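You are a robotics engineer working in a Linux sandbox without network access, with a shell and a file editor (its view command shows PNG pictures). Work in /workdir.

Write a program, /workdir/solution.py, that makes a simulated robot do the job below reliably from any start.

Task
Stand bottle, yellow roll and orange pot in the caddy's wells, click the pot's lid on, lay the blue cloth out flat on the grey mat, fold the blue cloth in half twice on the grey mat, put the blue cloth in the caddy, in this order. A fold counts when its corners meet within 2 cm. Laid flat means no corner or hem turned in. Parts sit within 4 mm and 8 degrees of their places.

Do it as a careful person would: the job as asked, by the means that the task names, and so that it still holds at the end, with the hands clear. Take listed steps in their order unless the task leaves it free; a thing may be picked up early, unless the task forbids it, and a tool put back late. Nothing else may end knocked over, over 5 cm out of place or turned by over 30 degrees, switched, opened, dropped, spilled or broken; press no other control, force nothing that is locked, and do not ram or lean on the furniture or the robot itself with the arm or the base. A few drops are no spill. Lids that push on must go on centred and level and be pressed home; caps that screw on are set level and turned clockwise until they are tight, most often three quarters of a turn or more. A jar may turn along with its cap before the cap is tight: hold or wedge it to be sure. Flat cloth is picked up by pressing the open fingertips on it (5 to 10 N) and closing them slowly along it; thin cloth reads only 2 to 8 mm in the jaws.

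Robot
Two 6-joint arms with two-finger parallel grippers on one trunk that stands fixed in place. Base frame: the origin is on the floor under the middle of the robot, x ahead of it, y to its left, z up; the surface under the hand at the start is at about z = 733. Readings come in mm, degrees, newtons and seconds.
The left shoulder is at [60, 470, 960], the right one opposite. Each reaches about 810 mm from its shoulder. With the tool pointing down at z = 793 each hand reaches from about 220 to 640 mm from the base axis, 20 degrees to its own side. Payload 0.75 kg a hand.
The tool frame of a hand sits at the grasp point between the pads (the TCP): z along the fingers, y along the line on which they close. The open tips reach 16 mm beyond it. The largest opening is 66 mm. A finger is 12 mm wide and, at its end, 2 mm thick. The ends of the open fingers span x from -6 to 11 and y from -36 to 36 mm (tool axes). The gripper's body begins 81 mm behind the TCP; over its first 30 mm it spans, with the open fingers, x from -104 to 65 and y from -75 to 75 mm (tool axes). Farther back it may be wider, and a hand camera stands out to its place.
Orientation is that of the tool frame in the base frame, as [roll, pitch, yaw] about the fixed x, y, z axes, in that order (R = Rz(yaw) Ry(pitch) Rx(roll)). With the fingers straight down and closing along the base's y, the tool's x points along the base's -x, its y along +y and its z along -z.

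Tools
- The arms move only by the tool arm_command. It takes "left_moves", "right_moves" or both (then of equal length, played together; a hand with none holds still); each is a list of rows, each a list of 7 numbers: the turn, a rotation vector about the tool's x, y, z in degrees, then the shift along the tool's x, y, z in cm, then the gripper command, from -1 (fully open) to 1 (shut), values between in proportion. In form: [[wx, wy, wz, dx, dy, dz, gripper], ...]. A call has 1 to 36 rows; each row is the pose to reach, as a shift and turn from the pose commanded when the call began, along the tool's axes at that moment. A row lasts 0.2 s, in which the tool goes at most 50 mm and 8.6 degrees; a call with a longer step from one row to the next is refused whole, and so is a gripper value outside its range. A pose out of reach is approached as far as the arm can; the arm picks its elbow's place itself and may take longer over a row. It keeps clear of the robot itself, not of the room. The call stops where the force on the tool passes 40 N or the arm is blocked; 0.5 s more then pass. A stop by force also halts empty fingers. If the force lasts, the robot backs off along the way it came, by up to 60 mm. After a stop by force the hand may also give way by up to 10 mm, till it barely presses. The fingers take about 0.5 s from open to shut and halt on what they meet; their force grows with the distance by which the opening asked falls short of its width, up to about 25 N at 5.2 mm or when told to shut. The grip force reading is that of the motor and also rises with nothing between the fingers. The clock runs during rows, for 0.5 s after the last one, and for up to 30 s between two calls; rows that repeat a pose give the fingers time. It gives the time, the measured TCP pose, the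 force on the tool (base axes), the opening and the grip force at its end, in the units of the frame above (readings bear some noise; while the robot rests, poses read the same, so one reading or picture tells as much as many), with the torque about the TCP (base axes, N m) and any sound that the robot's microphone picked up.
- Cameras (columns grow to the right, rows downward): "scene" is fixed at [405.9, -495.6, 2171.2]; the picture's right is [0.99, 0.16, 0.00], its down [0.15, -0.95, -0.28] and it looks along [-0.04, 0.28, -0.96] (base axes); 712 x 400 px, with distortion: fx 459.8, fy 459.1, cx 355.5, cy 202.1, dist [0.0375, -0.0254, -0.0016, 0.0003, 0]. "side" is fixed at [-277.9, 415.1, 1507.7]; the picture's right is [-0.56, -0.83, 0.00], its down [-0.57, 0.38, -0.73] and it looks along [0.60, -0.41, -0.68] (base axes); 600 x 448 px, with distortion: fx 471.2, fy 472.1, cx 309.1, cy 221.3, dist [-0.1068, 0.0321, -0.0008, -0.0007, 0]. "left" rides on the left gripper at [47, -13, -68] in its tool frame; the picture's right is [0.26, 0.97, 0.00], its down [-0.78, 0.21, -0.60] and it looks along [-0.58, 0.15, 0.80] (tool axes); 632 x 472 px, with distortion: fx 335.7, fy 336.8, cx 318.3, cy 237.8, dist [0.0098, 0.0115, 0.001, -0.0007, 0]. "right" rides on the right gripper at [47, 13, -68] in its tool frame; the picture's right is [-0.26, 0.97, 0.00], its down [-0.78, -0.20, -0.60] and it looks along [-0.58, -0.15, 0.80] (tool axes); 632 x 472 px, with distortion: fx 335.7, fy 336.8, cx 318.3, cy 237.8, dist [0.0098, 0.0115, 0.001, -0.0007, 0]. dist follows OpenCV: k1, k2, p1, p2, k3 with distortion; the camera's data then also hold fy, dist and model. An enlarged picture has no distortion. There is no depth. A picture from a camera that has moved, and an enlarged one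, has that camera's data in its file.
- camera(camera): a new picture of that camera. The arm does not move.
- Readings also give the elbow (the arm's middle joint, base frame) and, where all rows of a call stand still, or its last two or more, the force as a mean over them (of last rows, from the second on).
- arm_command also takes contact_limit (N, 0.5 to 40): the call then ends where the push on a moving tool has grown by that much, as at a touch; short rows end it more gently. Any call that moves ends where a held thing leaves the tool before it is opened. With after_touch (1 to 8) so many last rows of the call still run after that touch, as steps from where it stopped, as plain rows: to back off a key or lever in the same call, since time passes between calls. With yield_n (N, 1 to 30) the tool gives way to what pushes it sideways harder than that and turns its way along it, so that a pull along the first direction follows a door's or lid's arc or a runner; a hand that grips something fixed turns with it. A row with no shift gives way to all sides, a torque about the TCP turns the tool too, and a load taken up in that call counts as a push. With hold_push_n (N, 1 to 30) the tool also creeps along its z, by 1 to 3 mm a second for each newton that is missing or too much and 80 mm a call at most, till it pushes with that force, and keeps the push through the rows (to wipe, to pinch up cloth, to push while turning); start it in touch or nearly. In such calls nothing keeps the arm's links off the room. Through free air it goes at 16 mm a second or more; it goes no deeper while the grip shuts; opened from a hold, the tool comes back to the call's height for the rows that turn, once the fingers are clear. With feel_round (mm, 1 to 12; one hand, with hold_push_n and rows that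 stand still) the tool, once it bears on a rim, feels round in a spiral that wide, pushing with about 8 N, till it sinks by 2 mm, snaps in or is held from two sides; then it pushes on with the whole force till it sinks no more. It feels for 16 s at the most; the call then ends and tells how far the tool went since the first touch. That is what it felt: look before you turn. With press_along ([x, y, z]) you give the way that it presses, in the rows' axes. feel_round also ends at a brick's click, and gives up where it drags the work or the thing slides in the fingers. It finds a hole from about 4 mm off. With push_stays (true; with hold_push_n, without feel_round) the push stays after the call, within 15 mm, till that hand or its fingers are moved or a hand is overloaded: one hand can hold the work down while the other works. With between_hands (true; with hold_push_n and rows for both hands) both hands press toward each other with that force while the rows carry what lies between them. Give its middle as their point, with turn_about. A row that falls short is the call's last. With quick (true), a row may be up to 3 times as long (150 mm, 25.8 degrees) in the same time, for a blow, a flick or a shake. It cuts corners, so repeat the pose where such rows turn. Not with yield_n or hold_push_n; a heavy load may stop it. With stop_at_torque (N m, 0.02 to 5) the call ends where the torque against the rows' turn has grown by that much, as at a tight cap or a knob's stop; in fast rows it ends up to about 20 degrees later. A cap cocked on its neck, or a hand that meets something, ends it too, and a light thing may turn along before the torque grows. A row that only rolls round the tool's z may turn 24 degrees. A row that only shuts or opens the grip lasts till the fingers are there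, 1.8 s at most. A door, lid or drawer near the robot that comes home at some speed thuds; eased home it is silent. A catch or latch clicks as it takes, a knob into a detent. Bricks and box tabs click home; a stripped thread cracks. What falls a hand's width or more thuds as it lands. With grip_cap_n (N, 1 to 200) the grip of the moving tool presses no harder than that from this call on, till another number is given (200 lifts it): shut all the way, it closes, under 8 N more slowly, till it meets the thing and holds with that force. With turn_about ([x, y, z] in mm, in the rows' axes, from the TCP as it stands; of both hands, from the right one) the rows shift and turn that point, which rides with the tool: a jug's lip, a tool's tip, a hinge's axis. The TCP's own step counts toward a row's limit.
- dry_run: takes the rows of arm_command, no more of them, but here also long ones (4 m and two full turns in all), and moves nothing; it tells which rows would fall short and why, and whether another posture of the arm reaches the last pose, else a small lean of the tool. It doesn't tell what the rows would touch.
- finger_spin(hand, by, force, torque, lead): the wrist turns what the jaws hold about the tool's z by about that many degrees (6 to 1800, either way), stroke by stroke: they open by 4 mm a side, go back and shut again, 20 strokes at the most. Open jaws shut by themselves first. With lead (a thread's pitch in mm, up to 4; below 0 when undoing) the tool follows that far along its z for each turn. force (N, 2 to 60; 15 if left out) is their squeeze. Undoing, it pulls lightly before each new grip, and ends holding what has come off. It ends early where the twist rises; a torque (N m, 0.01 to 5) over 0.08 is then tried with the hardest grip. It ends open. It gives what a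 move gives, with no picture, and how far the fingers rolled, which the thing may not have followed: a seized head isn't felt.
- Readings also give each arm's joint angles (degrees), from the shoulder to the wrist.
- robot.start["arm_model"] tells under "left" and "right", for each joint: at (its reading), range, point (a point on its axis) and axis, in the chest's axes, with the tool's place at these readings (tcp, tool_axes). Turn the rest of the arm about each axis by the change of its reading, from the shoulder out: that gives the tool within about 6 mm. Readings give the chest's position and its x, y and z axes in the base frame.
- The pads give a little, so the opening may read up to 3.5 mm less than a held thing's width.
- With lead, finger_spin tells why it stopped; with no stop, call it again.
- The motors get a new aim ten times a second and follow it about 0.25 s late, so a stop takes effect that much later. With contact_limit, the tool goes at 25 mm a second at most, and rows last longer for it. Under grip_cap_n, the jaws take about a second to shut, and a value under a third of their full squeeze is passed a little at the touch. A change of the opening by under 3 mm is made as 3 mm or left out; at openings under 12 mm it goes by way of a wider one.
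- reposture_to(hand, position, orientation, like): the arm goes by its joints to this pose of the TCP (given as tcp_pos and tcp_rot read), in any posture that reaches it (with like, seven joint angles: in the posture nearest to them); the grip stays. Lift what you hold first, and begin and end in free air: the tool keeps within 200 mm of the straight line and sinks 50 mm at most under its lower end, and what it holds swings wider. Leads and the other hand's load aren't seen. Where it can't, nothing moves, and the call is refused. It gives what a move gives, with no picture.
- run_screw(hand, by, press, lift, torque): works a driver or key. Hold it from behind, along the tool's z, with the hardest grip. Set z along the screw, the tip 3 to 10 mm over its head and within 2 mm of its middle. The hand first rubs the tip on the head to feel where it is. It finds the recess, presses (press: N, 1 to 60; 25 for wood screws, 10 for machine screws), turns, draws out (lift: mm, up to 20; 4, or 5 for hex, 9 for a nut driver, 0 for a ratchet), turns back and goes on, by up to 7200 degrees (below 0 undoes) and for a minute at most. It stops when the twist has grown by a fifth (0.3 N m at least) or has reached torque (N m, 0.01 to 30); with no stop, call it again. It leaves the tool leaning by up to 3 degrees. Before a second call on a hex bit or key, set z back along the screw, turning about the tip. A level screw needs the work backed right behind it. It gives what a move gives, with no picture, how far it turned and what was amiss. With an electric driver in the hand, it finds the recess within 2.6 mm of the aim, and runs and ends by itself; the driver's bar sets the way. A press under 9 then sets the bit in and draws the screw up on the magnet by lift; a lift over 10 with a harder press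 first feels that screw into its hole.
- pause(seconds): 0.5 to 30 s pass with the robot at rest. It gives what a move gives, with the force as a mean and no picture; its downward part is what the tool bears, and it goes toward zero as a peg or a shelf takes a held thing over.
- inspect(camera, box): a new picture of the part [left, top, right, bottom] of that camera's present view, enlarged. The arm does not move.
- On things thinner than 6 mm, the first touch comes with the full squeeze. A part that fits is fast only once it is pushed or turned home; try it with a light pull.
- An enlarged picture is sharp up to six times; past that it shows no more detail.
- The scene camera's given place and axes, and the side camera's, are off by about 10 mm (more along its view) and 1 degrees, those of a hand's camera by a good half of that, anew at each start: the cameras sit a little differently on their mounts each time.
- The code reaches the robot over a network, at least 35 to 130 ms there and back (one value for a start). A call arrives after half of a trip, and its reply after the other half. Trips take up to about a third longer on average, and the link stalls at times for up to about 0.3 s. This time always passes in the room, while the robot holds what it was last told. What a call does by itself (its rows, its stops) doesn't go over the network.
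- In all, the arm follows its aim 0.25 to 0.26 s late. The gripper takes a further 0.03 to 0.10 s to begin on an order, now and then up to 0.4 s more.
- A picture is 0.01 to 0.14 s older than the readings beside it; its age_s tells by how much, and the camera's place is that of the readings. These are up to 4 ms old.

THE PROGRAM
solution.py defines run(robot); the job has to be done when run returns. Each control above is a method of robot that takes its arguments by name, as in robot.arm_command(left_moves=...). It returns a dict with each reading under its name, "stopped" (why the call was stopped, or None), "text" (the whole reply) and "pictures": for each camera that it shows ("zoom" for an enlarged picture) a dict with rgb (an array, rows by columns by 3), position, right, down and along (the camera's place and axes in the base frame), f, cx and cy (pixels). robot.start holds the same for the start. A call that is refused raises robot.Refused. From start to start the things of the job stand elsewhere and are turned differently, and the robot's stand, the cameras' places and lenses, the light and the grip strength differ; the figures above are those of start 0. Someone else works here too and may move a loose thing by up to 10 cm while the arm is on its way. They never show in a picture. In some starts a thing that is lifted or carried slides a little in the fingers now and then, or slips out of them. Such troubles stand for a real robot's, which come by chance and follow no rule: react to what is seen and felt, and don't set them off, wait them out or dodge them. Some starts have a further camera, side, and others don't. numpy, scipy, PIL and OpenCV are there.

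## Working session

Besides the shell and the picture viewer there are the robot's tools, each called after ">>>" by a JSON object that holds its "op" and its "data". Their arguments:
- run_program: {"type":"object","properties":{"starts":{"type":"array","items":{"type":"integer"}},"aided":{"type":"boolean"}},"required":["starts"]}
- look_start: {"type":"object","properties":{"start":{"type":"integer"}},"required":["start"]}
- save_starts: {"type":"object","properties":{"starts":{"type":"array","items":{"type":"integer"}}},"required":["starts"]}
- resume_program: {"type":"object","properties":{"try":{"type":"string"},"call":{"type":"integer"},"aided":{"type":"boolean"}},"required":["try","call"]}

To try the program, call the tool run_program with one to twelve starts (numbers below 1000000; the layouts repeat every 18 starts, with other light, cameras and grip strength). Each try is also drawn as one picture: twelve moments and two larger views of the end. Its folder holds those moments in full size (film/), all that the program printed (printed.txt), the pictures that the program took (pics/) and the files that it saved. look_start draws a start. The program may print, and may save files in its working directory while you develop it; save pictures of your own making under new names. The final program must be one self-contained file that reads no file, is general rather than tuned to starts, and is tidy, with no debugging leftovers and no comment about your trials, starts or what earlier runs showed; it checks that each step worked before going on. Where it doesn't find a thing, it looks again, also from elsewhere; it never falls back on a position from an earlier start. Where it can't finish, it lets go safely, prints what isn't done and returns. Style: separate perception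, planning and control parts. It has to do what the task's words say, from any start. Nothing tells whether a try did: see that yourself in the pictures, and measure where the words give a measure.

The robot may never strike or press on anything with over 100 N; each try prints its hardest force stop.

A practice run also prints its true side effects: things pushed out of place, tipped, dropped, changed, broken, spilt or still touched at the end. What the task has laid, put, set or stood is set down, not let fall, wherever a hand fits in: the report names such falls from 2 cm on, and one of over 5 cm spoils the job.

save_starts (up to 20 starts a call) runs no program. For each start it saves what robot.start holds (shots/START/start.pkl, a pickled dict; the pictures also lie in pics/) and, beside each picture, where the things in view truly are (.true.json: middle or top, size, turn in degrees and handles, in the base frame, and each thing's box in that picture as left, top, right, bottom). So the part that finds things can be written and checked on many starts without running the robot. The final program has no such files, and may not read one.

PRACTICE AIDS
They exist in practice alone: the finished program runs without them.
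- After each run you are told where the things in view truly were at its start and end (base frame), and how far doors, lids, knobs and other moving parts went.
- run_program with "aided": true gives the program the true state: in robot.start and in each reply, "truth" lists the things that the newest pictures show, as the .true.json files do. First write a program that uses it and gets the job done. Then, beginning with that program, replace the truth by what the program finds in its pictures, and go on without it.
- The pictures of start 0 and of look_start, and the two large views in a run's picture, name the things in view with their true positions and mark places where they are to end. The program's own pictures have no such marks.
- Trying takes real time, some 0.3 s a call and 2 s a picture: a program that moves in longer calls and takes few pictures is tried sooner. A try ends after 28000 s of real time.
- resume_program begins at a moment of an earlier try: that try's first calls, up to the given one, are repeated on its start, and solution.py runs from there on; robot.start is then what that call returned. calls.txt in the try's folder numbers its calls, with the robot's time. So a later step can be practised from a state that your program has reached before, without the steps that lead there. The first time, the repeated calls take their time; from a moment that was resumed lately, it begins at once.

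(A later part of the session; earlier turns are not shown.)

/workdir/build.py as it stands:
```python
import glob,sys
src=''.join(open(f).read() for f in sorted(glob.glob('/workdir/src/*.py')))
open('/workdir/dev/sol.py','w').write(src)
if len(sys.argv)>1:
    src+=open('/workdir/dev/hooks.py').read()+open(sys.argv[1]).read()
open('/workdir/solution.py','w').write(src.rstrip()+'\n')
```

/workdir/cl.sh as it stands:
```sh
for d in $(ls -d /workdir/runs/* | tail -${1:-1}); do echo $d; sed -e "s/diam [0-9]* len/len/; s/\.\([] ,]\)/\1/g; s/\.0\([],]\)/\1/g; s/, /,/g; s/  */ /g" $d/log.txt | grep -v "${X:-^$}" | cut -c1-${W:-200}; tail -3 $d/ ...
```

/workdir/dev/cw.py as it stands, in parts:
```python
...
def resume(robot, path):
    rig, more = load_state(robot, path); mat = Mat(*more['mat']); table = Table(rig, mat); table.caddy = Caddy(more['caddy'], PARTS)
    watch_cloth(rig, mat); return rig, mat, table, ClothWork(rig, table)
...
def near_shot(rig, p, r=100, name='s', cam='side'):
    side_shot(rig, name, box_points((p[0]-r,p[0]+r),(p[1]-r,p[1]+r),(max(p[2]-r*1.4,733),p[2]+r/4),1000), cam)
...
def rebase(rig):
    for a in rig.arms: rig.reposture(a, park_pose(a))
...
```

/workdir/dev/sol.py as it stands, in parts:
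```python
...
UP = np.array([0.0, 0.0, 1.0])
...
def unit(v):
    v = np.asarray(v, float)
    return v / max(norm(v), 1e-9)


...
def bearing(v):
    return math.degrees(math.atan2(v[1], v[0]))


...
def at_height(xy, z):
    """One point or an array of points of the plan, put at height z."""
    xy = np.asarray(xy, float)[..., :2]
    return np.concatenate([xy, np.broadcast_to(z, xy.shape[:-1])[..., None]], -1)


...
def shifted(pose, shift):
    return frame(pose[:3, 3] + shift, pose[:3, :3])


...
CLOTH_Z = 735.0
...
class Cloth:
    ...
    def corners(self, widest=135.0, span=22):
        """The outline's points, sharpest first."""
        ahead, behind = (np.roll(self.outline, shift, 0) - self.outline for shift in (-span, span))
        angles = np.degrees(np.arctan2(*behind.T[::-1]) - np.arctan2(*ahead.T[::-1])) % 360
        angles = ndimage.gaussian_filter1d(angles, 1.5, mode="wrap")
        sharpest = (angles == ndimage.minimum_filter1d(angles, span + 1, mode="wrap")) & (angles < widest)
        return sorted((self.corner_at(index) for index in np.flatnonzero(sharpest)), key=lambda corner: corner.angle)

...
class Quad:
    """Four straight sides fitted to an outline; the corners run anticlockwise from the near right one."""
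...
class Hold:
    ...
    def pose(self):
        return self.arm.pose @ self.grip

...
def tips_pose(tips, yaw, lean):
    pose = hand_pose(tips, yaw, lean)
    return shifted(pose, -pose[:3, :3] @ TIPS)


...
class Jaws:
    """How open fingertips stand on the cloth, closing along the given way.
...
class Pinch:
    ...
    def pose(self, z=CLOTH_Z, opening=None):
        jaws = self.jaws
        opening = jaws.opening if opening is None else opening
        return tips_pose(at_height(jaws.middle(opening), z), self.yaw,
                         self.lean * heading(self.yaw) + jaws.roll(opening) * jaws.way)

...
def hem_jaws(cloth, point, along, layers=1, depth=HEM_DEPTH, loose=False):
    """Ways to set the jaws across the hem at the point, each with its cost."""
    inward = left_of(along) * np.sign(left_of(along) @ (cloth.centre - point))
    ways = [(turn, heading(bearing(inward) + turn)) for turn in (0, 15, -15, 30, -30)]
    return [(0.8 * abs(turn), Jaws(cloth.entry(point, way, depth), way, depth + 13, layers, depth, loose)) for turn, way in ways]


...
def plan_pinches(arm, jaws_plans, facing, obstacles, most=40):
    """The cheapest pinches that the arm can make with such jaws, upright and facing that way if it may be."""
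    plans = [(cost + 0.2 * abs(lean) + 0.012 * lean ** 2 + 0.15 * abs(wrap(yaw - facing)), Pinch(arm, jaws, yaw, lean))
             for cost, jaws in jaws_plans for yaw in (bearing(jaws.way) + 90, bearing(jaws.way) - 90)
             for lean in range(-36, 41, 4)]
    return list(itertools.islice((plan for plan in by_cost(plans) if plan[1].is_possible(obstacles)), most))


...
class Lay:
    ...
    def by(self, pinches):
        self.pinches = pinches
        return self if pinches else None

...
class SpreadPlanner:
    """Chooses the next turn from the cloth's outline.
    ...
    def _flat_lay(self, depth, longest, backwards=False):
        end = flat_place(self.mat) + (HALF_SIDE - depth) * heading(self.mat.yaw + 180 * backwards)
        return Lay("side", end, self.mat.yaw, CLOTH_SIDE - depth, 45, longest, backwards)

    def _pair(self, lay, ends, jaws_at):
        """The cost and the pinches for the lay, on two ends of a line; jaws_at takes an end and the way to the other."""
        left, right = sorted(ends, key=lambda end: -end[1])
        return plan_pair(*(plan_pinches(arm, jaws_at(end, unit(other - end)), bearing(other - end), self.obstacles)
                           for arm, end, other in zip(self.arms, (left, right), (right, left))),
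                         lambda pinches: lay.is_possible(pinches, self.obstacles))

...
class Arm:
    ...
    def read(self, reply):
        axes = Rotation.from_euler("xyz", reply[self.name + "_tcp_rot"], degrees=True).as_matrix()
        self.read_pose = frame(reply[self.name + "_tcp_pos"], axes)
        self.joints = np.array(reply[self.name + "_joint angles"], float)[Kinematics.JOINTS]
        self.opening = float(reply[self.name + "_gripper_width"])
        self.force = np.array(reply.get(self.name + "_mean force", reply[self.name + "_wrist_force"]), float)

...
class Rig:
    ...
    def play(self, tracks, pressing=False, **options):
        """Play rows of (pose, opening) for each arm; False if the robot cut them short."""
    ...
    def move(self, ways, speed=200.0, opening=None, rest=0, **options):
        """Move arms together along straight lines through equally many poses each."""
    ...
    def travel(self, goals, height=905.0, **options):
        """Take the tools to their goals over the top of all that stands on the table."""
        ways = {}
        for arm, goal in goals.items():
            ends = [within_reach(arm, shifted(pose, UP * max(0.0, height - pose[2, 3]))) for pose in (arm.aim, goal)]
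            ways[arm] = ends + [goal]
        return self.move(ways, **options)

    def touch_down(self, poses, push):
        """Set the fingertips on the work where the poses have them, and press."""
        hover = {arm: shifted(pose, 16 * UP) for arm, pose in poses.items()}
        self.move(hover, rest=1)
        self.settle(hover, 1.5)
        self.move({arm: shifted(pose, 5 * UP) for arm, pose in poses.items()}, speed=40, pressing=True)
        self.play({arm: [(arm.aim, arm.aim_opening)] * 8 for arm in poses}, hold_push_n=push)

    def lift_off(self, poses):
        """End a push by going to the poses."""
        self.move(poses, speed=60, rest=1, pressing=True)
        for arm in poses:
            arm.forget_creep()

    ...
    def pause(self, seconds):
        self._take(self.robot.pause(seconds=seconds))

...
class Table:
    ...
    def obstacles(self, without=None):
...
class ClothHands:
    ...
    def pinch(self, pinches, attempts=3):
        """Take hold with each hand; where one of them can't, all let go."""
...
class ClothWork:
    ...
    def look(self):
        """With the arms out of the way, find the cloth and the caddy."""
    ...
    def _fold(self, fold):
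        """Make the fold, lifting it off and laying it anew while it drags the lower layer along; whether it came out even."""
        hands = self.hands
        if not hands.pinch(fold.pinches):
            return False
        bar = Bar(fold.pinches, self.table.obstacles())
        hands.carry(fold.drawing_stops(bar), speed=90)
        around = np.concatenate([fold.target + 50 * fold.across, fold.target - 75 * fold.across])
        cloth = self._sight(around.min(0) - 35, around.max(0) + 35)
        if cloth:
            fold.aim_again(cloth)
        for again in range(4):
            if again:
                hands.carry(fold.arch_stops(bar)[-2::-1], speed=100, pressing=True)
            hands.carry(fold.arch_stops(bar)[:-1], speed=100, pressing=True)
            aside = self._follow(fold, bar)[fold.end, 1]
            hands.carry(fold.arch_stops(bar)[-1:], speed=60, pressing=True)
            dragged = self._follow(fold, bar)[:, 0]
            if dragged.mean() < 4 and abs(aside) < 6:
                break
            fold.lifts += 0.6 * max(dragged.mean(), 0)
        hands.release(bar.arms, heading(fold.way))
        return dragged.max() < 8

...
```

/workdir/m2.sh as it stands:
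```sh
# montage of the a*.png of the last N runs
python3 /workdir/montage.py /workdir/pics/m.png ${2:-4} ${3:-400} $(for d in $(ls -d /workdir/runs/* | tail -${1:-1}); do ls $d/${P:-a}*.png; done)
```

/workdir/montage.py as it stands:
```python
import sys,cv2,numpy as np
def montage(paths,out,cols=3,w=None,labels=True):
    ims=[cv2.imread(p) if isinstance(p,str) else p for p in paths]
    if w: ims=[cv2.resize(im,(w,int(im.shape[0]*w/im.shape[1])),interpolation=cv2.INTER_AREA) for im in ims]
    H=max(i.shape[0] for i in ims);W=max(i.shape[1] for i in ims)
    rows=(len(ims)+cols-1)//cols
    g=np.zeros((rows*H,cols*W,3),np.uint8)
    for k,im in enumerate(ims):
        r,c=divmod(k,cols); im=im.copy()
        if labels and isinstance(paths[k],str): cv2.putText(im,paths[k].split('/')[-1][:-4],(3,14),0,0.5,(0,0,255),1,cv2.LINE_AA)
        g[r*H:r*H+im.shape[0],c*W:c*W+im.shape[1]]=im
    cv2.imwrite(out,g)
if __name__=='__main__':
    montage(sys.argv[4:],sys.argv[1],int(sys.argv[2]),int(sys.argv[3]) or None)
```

```bash
cd /workdir; bash cl.sh 1; bash m2.sh 1 5 380
```

```text
/workdir/runs/076_start27
LOOK 352 0.98 spread 0.99 len [292 287 297 294] skew 2 blunt [-1 31 1.9 1.5] wav 12.4 c [-21 -1]
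room 33.624803518362135 (136.58254191118758,array([ 20 ,-19.6])) (-43.41745808881242,array([ 2.9,21.9]))
[575.8 -61.5 736.1] [0.9 3.6 5.4] [481.3 -1.1 735.4] [-1 0.5 11.5]
[600.1 -66.7 736.3] [-5.3 6 5.8] [488.7 -4.4 735.4] [ 2.2 -1.7 11.2]
 [text] 367 ['stopped in row 7 (right hand): the force on the tool passed its limit at 40 N (the readings are from after the stop); the commanded pose is now the measured one']
[ 643.2 -103 749.8] [1.8 1.1 2.9] [491.9 -5.8 736 ] [-0.8 1.1 2.5]
LOOK 373 0.91 spread 0.92 len [266 258 297 294] skew 7 blunt [-1 9.6 2.2 2 ] wav 8.2 c [ 17 -34]
LOOK 377 0.91 spread 0.92 len [266 257 297 294] skew 7 blunt [-0.6 9.9 1.6 1.7] wav 7.7 c [ 17 -35]
room 49.5794339386468 (142.1988503633425,array([ 17.4,-13.5])) (-37.80114963665753,array([26.2,35 ]))
[ 652.5 -110.8 745.2] [-6.7 -1.7 10.6] [498.7 -14.3 734.6] [-3.8 3.8 13.2]
[ 685.1 -149.1 740.5] [-6.3 0 9.2] [498.9 -14.4 734.6] [-3.1 3.9 12.5]
LOOK 398 0.94 spread 0.95 len [268 278 297 295] skew 5 blunt [-0.6 14 2.5 2 ] wav 10.0 c [ 26 -43]
```

View /workdir/pics/m.png

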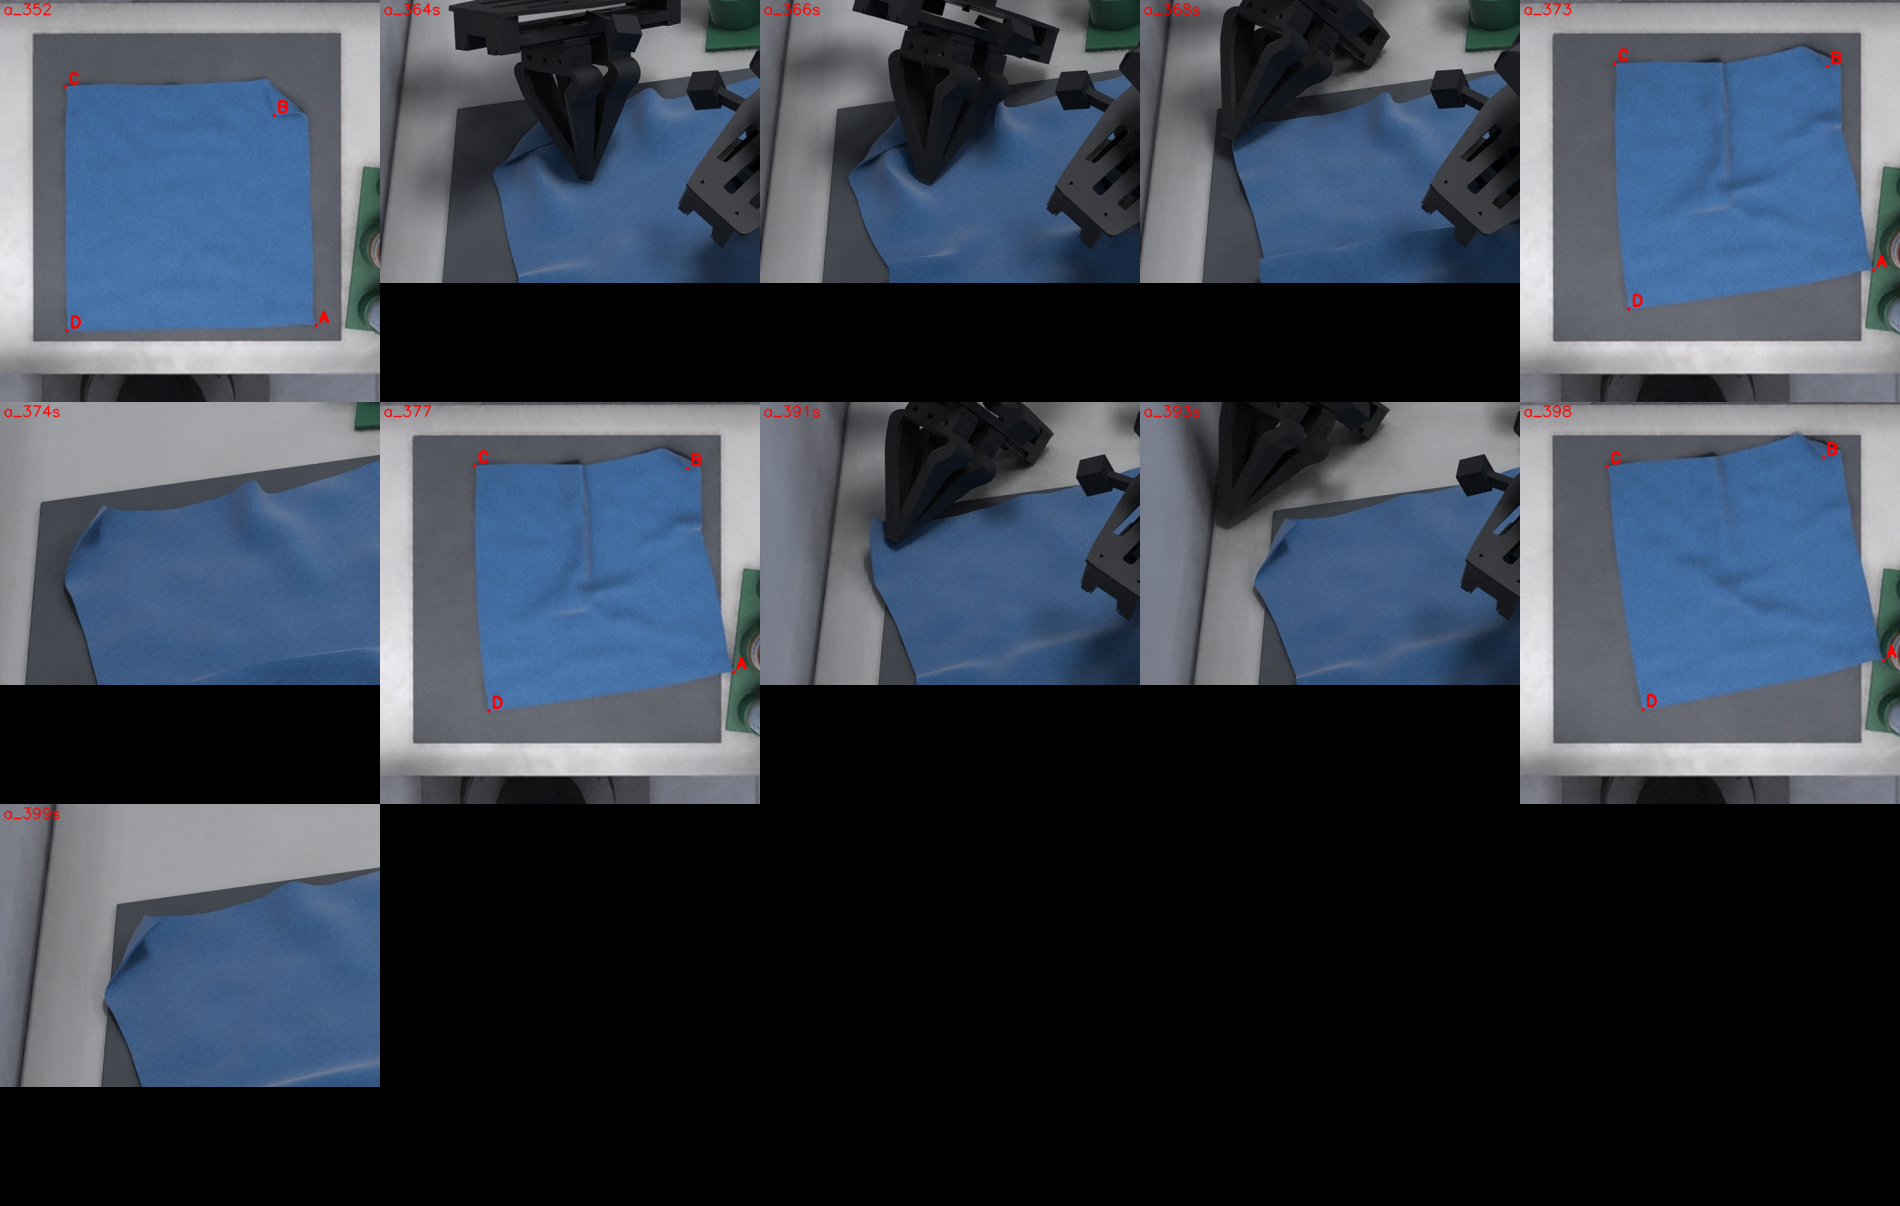

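```bash
cd /workdir && cat > dev/e55.py <<'E'
exec(open('/workdir/dev/cw.py').read())
def run(robot):
    rig,mat,table,work=resume(robot,'/workdir/runs/071_start27/heap0.pkl'); rebase(rig); ob=table.obstacles(); H=work.hands
    q=Quad(work.look()); cl=q.cloth
    cs={rig.left:q.corners[3],rig.right:q.corners[0]}; ins={a:unit(q.corners.mean(0)-c) for a,c in cs.items()}
    ps=[plan_pinches(a,[(0,Jaws(cs[a]+16*ins[a],ins[a],29,1,16))],0,ob)[0][1] for a in rig.arms]
    H.pinch(ps)
    rig.move({p.arm:[shifted(p.pose(CLOTH_Z+z,0),at_height(d*ins[p.arm],0)) for d,z in ((25,32),(50,20),(62,8))] for p in ps},speed=60,pressing=True)
    steps = ((0.1, 0, 8), (0.25, 0, 16), (0.5, 0, 30), (0.5, 0, 30), (0.8, 3, 30), (1, 14, 30), (1, 45, 40))
    rig.play({a:[(shifted(a.aim,at_height(o*20*ins[a],u)),w) for o,u,w in steps] for a in rig.arms},pressing=True)
    q2=Quad(work.look()); near_shot(rig,at_height(cs[rig.left]+30*ins[rig.left],735),70,'s')
    a=rig.left; spot=q2.corners[3]+(q2.blunt[3]+4)*ins[a]
    T=tips_pose(at_height(spot,CLOTH_Z),bearing(ins[a])+90,np.zeros(2))
    rig.travel({a:shifted(T,40*UP)},height=880,opening=0); rig.touch_down({a:T},8.0); rig.pause(2); rig.lift_off({a:shifted(T,40*UP)})
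    q2=Quad(work.look()); near_shot(rig,at_height(cs[rig.left]+30*ins[rig.left],735),70,'s')
    P=SpreadPlanner(rig.arms,mat); P.cloth,P.obstacles=q2.cloth,ob
    lay=P._flat_lay(14,0,True); al=unit(q2.corners[2]-q2.corners[1])
    lay.by(P._pair(lay,(q2.corners[1]+45*al,q2.corners[2]),lambda end,along:hem_jaws(q2.cloth,end+17*along,along))[1])
    H.lay(lay,ob); work.look()
E
python3 build.py dev/e55.py
```

```text
(no output)
```

>>> {"op": "resume_program", "data": {"try": "071_start27", "call": 524, "aided": true}}

```text
start 27: the program crashed; ended at 767 s after 34 calls; force stops 0; side effects: none; picture: runs/077_start27/film.png
truly, at the start (base frame, mm): caddy middle [385.0, -305.0, 745.0], turned -6.0 degrees; small cleaner bottle middle [314.0, 318.0, 782.0], turned -67.0 degrees; bag roll middle [297.0, 413.0, 772.0], turned 147.0 degrees; shard pot middle [380.0, 427.0, 760.0], turned 14.0 degrees; shard pot lid middle [409.0, 301.0, 743.0], turned 12.0 degrees; blue cloth middle [613.0, 333.0, 749.0], its own corners [[615.0, 435.0, 731.0], [637.0, 342.0, 731.0], [573.0, 189.0, 734.0], [699.0, 319.0, 760.0]], 29% lying open; grey mat top [475.0, 29.0, 733.0], turned -90.0 degrees; caddy top [382.0, -340.0, 734.0], turned -6.0 degrees
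truly, at the end (base frame, mm): caddy middle [388.0, -304.0, 745.0], turned -6.0 degrees; small cleaner bottle middle [328.0, -198.0, 786.0], turned -111.0 degrees; bag roll middle [475.0, -214.0, 776.0], turned -68.0 degrees; shard pot middle [405.0, -206.0, 764.0], turned 179.0 degrees; shard pot lid middle [405.0, -206.0, 801.0], turned -114.0 degrees; blue cloth middle [449.0, 25.0, 734.0], its own corners [[307.0, -123.0, 734.0], [555.0, -80.0, 735.0], [592.0, 175.0, 739.0], [299.0, 167.0, 734.0]], 98% lying open; grey mat top [475.0, 29.0, 733.0], turned -90.0 degrees; caddy top [384.0, -338.0, 734.0], turned -6.0 degrees; blue tablet carton middle [268.0, -555.0, 738.0], turned 3.0 degrees
Traceback (most recent call last):
  File "solution.py", line 2770, in run
    H.lay(lay,ob); work.look()
    ~~~~~^^^^^^^^
  File "solution.py", line 2449, in lay
    if not self.pinch(lay.pinches, 2 if len(lay.pinches) == 2 else 1):
                                        ~~~^^^^^^^^^^^^^
TypeError: object of type 'NoneType' has no len()
```

```bash
cd /workdir; bash cl.sh 1; bash m2.sh 1 3 450
```

```text
/workdir/runs/077_start27
LOOK 352 0.98 spread 0.99 len [291 287 296 294] skew 2 blunt [-1 31 1.9 1.5] wav 12.4 c [-21 -1]
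 ._pinch l1 y46 l0 -> 1.5 [-1 -1 17] r1 y-43 l12 -> 1.8 [ 3 -1 16]
LOOK 366 0.98 spread 0.99 len [290 293 297 292] skew 1 blunt [ 4.4 31.4 2.4 3.1] wav 11.9 c [-26 -5]
LOOK 379 0.98 spread 1.00 len [290 292 298 294] skew 1 blunt [ 4.4 31.6 1.7 2.8] wav 12.3 c [-26 -5]
    if not self.pinch(lay.pinches, 2 if len(lay.pinches) == 2 else 1):
                                        ~~~^^^^^^^^^^^^^
TypeError: object of type 'NoneType' has no len()
```

View /workdir/pics/m.png

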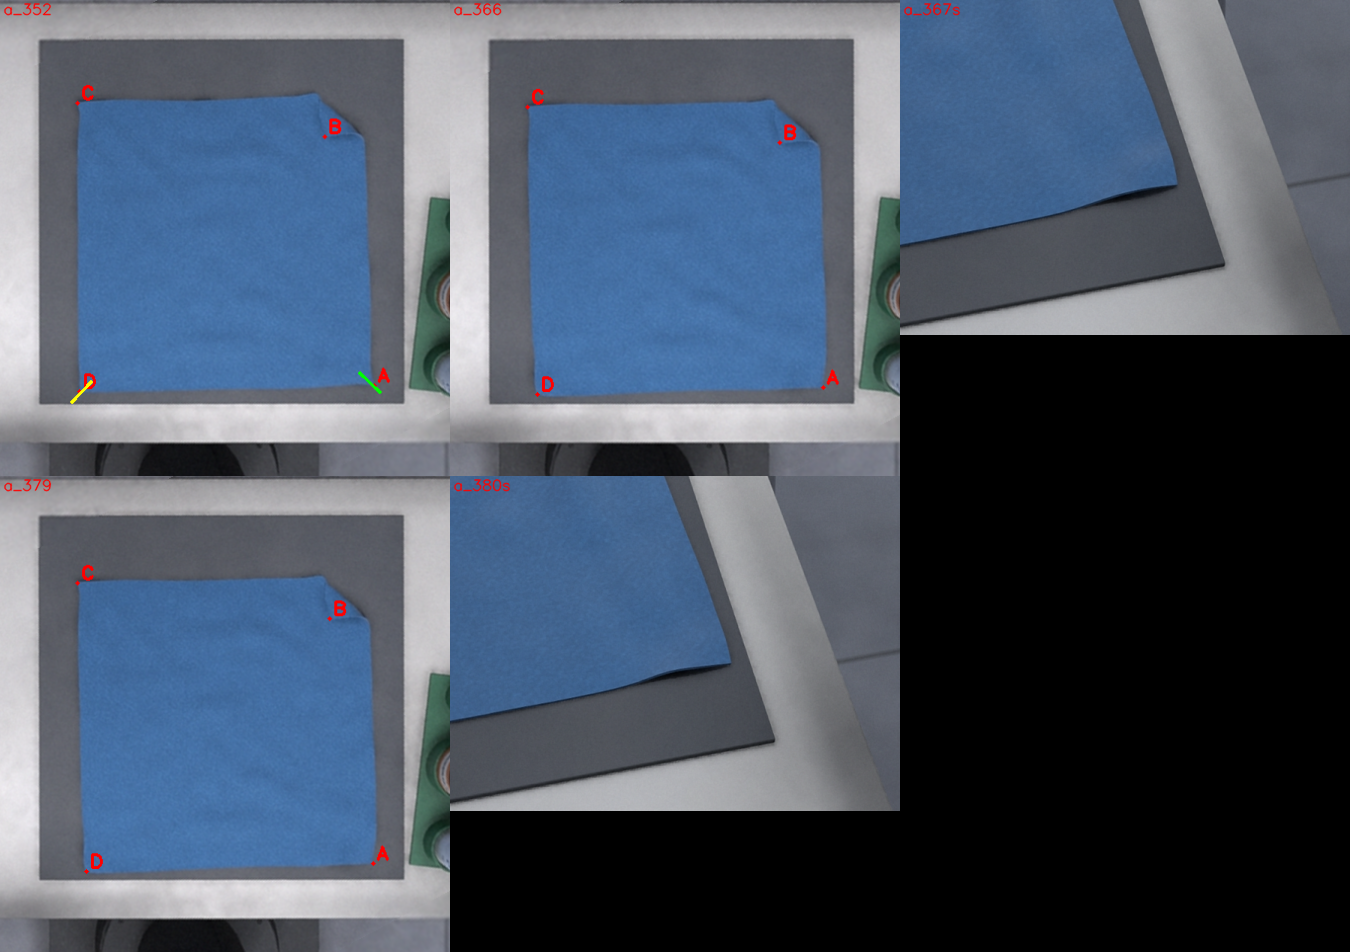

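```bash
cd /workdir && R=runs/071_start; python3 montage.py pics/m.png 4 470 ${R}18/a_846.png ${R}18/a_867.png ${R}18/a_1452.png ${R}18/a_1474.png ${R}31/a_597.png ${R}31/a_620.png ${R}31/a_832.png ${R}31/a_855.png ${R}27/a_912.png ${R}27/a_936.png ${R}34/a_710.png ${R}34/a_733.png; for s in 18 31 27 34; do grep -E "follow|aim |^end|REJ" ${R}$s/log.txt | head -24 | sed 's/  */ /g; s/\._follow//' | tr '\n' ';' | cut -c1-900; echo; done
```

```text
end 0; aim [[-15.0, 5.0], [6.0, 9.0]];  859 [[3.0, -1.0], [-3.5, -0.5]] [0. 0.];  862 [[1.0, 0.0], [0.0, 0.0]] [0. 0.]; aim [[-23.0, 2.0], [-7.0, 5.0]];  898 [[3.0, -6.0], [-1.5, 0.0]] [0. 0.];  901 [[3.5, 0.0], [3.0, 0.0]] [0. 0.];  905 [[0.5, -2.5], [1.0, 10.0]] [1.9 1.9];  908 [[3.5, 0.0], [4.5, 0.0]] [1.9 1.9];  912 [[1.0, 0.0], [0.5, -0.5]] [4.3 4.3];  915 [[2.0, 0.0], [2.0, 0.0]] [4.3 4.3];end 1; aim [[-8.0, 4.0], [-3.0, 11.0]];  1466 [[-3.0, 1.0], [-4.0, -5.0]] [0. 0.];  1469 [[0.0, 0.0], [2.5, 6.0]] [0. 0.]; .is_folded REJECTED;

end 0; aim [[-13.0, -11.0], [-13.0, -7.0]];  612 [[-7.0, 3.0], [-2.0, 0.5]] [0. 0.];  615 [[-4.5, 3.5], [4.0, -1.0]] [0. 0.]; .is_folded REJECTED;end 0; aim [[-11.0, -1.0], [-1.0, -0.0]];  847 [[-1.5, -4.0], [-3.5, -1.0]] [0. 0.];  850 [[0.5, -1.0], [0.0, 0.0]] [0. 0.]; aim [[-8.0, 12.0], [7.0, 16.0]];  882 [[-0.5, 3.0], [-4.0, 0.0]] [0. 0.];  885 [[1.0, -14.5], [-2.0, 0.0]] [0. 0.];

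end 1; aim [[-9.0, 5.0], [-2.0, 12.0]];  698 [[3.0, -2.0], [-3.5, -1.5]] [0. 0.];  701 [[0.0, 0.0], [-2.5, 1.0]] [0. 0.]; aim [[-20.0, 11.0], [-18.0, 13.0]];  737 [[0.0, 0.0], [-2.5, 1.5]] [0. 0.];  740 [[3.0, 0.0], [2.0, 0.0]] [0. 0.];end 1; aim [[-10.0, 2.0], [-9.0, 5.0]];  928 [[2.0, -2.5], [-2.0, -2.0]] [0. 0.];  931 [[0.0, 0.0], [2.5, 1.0]] [0. 0.]; .is_folded REJECTED;end 1; aim [[-9.0, 3.0], [-7.0, 10.0]];  1203 [[-0.5, -1.5], [-2.0, -1.0]] [0. 0.];  1206 [[0.0, 0.0], [-1.5, 0.5]] [0. 0.]; aim [[-7.0, -10.0], [-7.0, -11.0]];  1239 [[-1.5, 0.0], [0.0, 3.0]] [0. 0.];  1242 [[-1.0, 0.0], [2.0, 0.0]] [0. 0.]; .is_folded REJECTED;

end 1; aim [[2.0, 3.0], [-4.0, 5.0]];  725 [[0.5, -1.0], [1.0, 1.5]] [0. 0.];  728 [[0.0, 0.0], [-3.5, 3.0]] [0. 0.]; aim [[0.0, 0.0], [0.0, 0.0]];  760 [[-7.25, -28.0], [-25.0, 0.0]] [0. 0.];  763 [[5.0, -4.5], [2.0, 0.0]] [0. 0.]; .is_folded REJECTED;
```

View /workdir/pics/m.png

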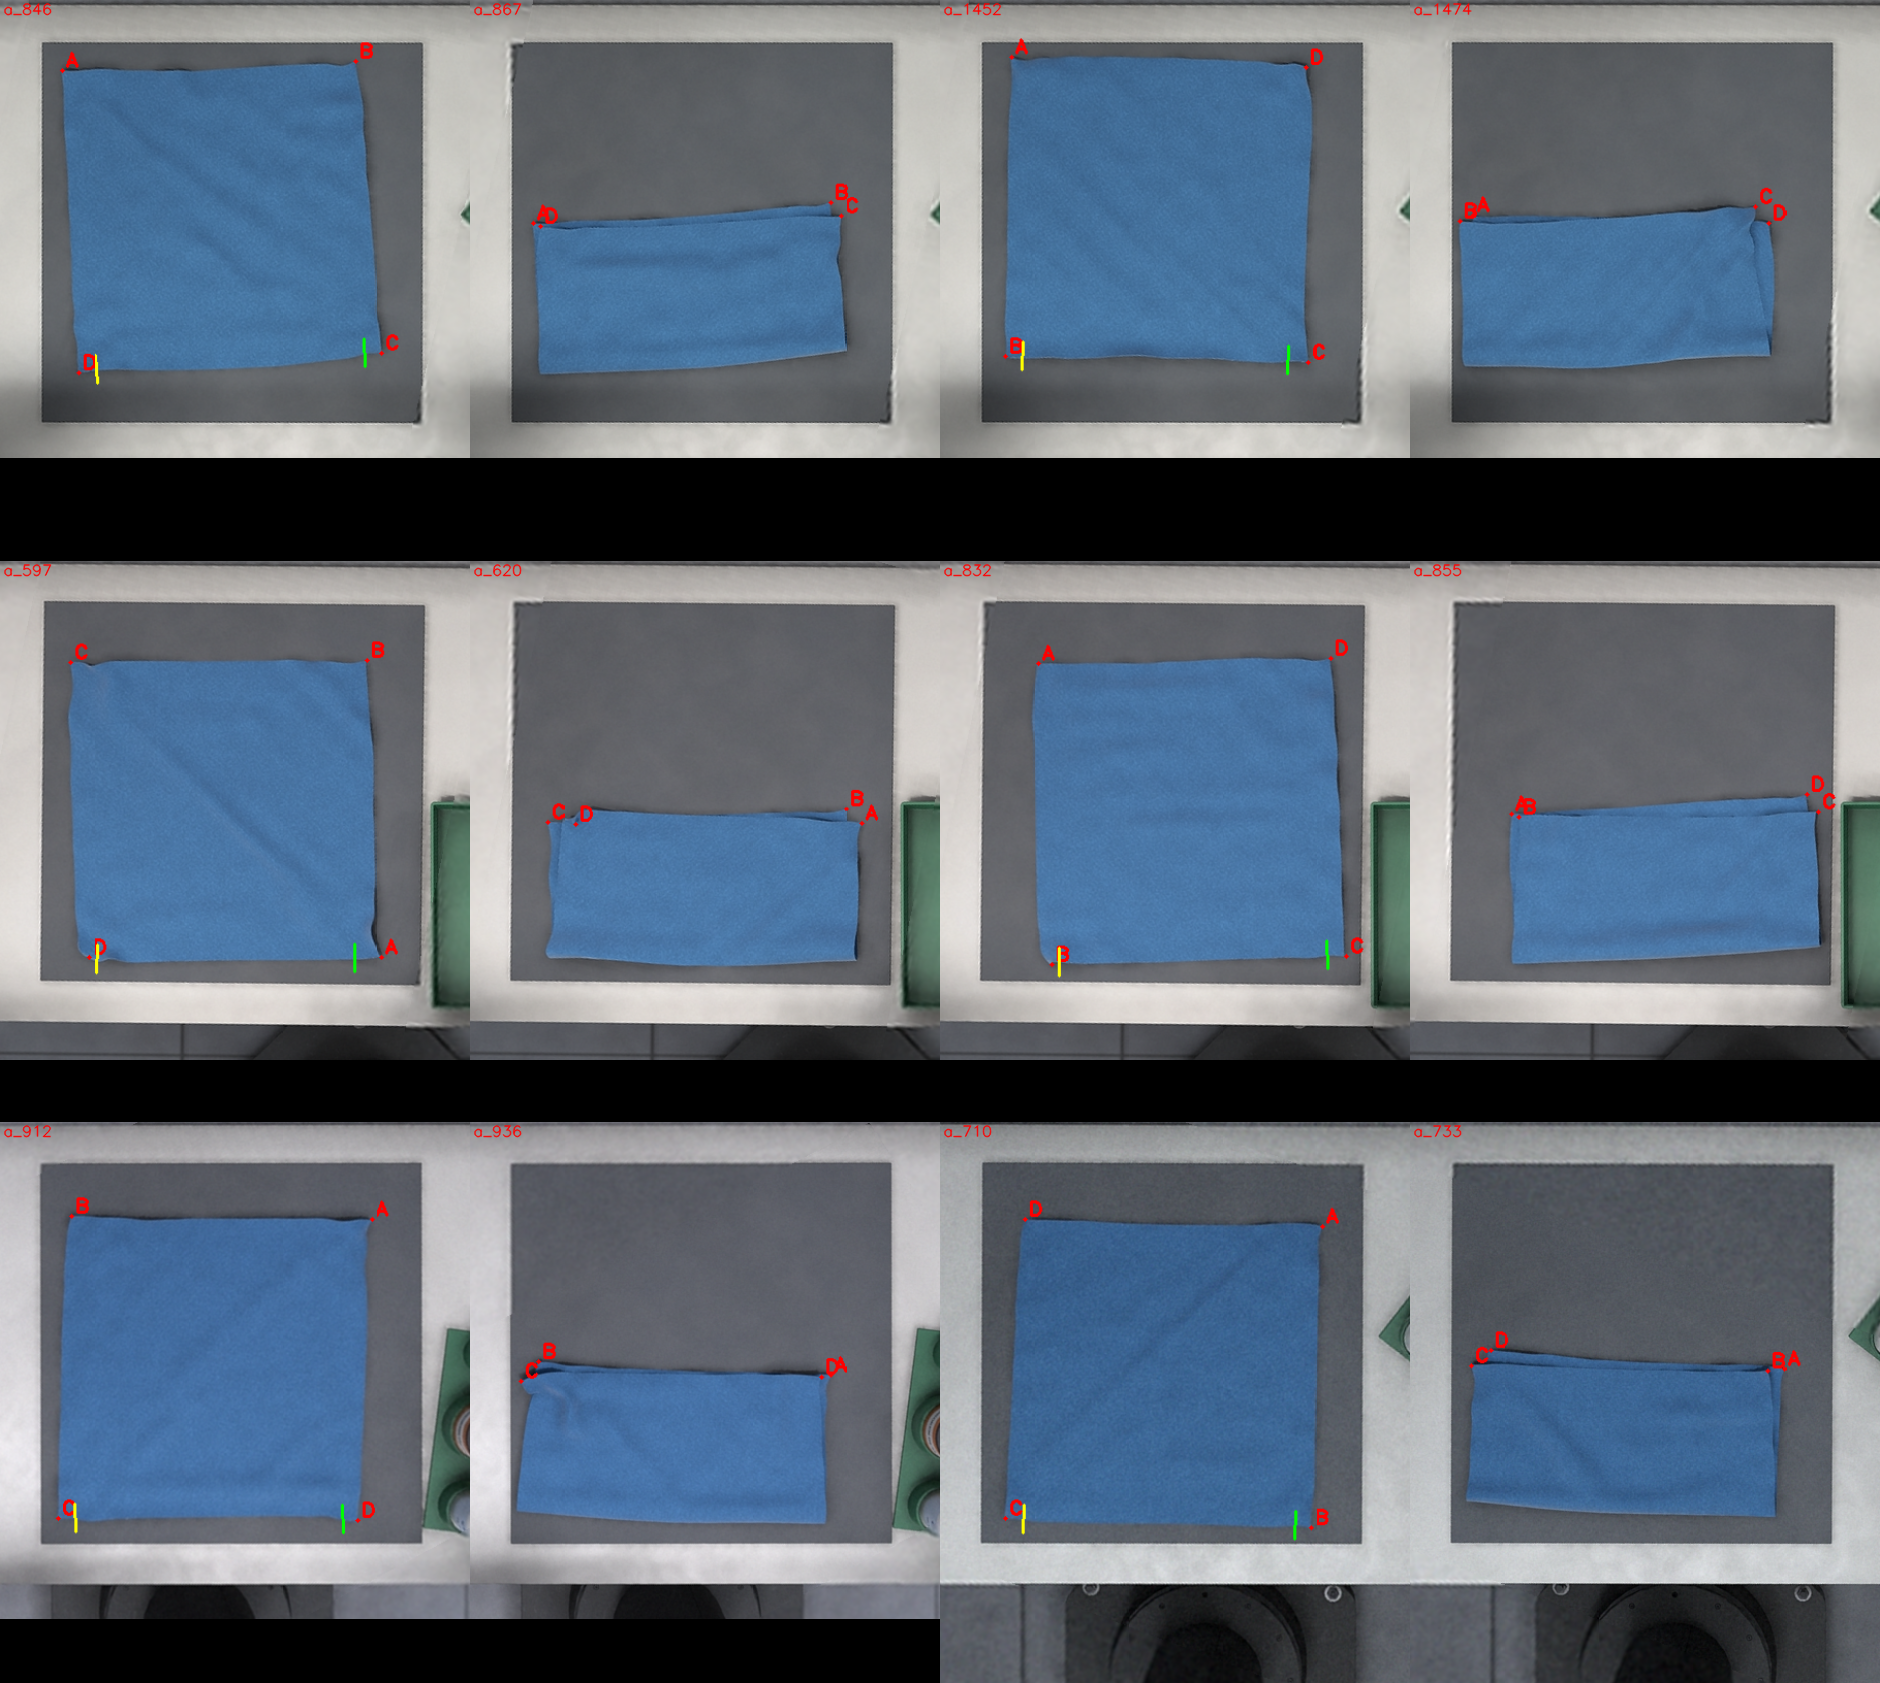

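```bash
cd /workdir && grep -n "" runs/071_start24/log.txt | sed -n 5,32p | sed 's/(the readings.*//; s/  */ /g' | cut -c1-170; R=runs/071_start24; python3 montage.py pics/m.png 4 470 $R/a_374.png $R/a_388.png $R/a_407.png $R/a_429.png $R/a_509.png $R/a_559.png runs/071_start34/a_768.png $(ls runs/071_start34/pics/*scene.png | tail -1); tail -8 runs/071_start34/log.txt | cut -c1-200
```

```text
5: .stow 371 lid 510
6:saved heap0 at call 371 real 510
7:LOOK 374 0.27 spread 0.26 diam 262
8: .plan tip 1 [0. 1.] stalled 0
9: ._pinch l0 y50 l4 -> 1.9 [-2. 1. 6.]
10:LOOK 388 0.43 spread 0.41 diam 386
11: .plan diagonal 2 [1. 0.] stalled 0
12: ._pinch l0 y-90 l0 -> 2.2 [-4. -1. 12.] r0 y90 l0 -> 1.4 [ 1. -3. 11.]
13: .stretch 352
14:LOOK 407 0.45 spread 0.43 diam 389
15: .plan side 2 [1. 0.] stalled 0
16: ._pinch l0 y-50 l0 -> 2.2 [-0. 2. 12.] r0 y170 l-4 -> 2.2 [ 3. 3. 10.]
17: [text] 419 ['stopped in row 5 (right hand): the arm was blocked; the commanded pose is now the measured one']
18: [text] 420 ['stopped in row 3 (right hand): the force on the tool passed its limit at 40 N 
19: [text] 421 ['stopped in row 5 (right hand): the force on the tool passed its limit at 40 N 
20: [text] 422 ['stopped in row 4 (right hand): the force on the tool passed its limit at 40 N 
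21: .stretch 243
22: [text] 423 ['stopped in row 3 (right hand): the force on the tool passed its limit at 40 N 
23: [text] 424 ['stopped in row 11 (right hand): the force on the tool passed its limit at 45 N 
24:LOOK 429 0.51 spread 0.50 diam 377
25: .plan diagonal 2 [1. 0.] stalled 0
26: ._pinch l0 y-70 l0 -> 1.9 [-4. 1. 13.] r0 y110 l12 -> 8.8 [-1. 6. 17.]
27: [text] 440 ['stopped in row 5 (right hand): the arm was blocked; the commanded pose is now the measured one']
28: [text] 441 ['stopped in row 4 (right hand): the force on the tool passed its limit at 40 N 
29: [text] 442 ['stopped in row 6 (right hand): the held thing left the tool; the commanded pose is now the measured one']
30: .stretch 342
31: .carry LOST 1.9 0.0
32:LOOK 448 0.36 spread 0.33 diam 393
  File "solution.py", line 2505, in spread
    cloth = self.look()
  File "solution.py", line 2495, in look
    raise Failure("the cloth was not found")
<run_path>.Failure: the cloth was not found

786 Stopped: the cloth was not found. Not in the caddy as asked: cloth
END 786 1701
```

View /workdir/pics/m.png

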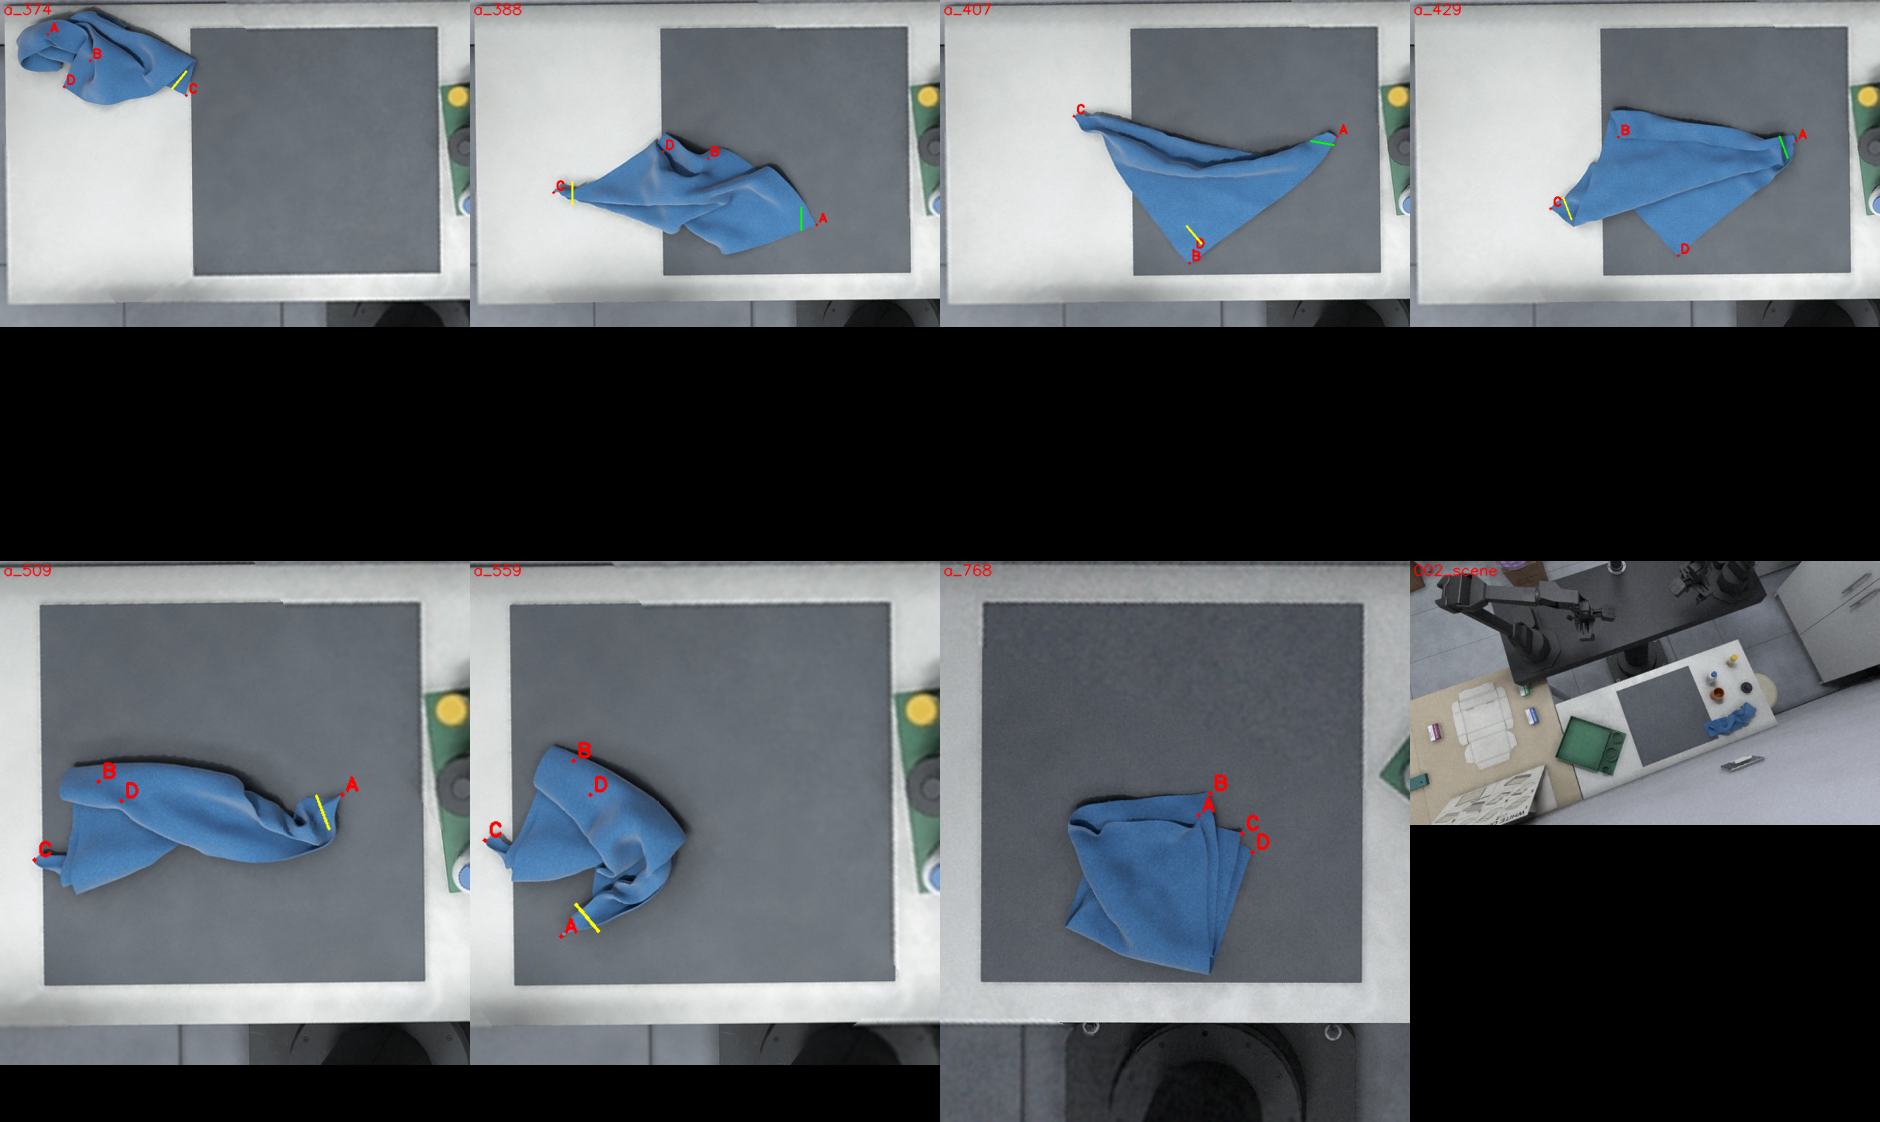

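```bash
cd /workdir && sed -n 415,426p runs/071_start24/calls.txt | cut -c1-250; ls runs/071_start24/film; grep -n "" runs/071_start24/log.txt | sed -n 33,75p | sed 's/(the readings.*//; s/; the commanded.*//; s/the force on the tool passed its limit//; s/  */ /g' | cut -c1-130
```

```text
415 503.0 s arm_command
416 505.2 s arm_command
417 512.9 s arm_command
418 514.3 s arm_command
419 515.9 s arm_command
420 517.1 s arm_command
421 518.8 s arm_command
422 520.2 s arm_command
423 521.5 s arm_command
424 524.2 s arm_command
425 526.7 s arm_command
426 530.2 s arm_command
00_0s.png
01_46s.png
02_93s.png
03_136s.png
04_216s.png
05_340s.png
06_527s.png
07_698s.png
08_863s.png
09_1011s.png
10_1245s.png
11_1497s.png
33: .plan side 2 [1. 0.] stalled 0
34: ._pinch l0 y-90 l4 -> 2.2 [-2. 0. 10.] r0 y70 l4 -> 7.4 [ 5. -4. 6.]
35: [text] 458 ['stopped in row 5 (right hand): the held thing left the tool
36: [text] 459 ['stopped in row 4 (left hand): the held thing left the tool
37: .carry LOST 0.0 0.3
38: .stretch 194
39: .carry LOST 0.0 0.5
40:LOOK 465 0.43 spread 0.40 diam 391
41: .plan diagonal 2 [1. 0.] stalled 0
42: ._pinch l0 y-70 l0 -> 2.9 [-1. 1. 12.] r0 y110 l0 -> 2.2 [-0. 2. 12.]
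43: [text] 477 ['stopped in row 5 (right hand): at 43 N 
44: [text] 478 ['stopped in row 3 (right hand): at 40 N 
45: [text] 479 ['stopped in row 6 (right hand): at 40 N 
46: [text] 480 ['stopped in row 4 (right hand): at 40 N 
47: [text] 481 ['stopped in row 4 (right hand): at 40 N 
48: .stretch 376
49: [text] 482 ['stopped in row 3 (right hand): at 42 N 
50: .carry LOST 2.9 0.8
51:LOOK 488 0.45 spread 0.43 diam 404
52: .plan side 2 [1. 0.] stalled 0
53: ._pinch l0 y-90 l0 -> 2.6 [ 2. -2. 11.] r0 y90 l0 -> 1.9 [-9. 8. 11.]
54: [text] 499 ['stopped in row 5 (right hand): at 45 N 
55: [text] 500 ['stopped in row 4 (right hand): at 40 N 
56: [text] 501 ['stopped in row 6 (right hand): at 40 N 
57: [text] 502 ['stopped in row 5 (right hand): at 40 N 
58: .stretch 204
59: [text] 503 ['stopped in row 3 (right hand): at 40 N 
60: [text] 504 ['stopped in row 9 (right hand): at 41 N 
61:LOOK 509 0.26 spread 0.25 diam 300
62: .plan tip 1 [0. 1.] stalled 3
63: ._pinch l0 y110 l-24 -> 2.1 [ -3. -18. 3.]
64: [text] 519 ['stopped in row 5 (left hand): the arm was blocked
65: [text] 520 ['stopped in row 7 (left hand): the arm was blocked
66: [text] 521 ['stopped in row 5 (left hand): at 40 N 
67: [text] 522 ['stopped in row 3 (left hand): at 40 N 
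68:LOOK 527 0.27 spread 0.25 diam 307
69: .plan tip 1 [0. 1.] stalled 0
70: ._pinch l0 y90 l-24 -> 3.8 [ 3. -7. 2.]
71: [text] 536 ['stopped in row 4 (left hand): the held thing left the tool
72: .carry LOST 0.0 40.3
73: .carry LOST 0.0 40.3
74:LOOK 543 0.27 spread 0.24 diam 311
75: .plan tip 1 [0. 1.] stalled 0
```

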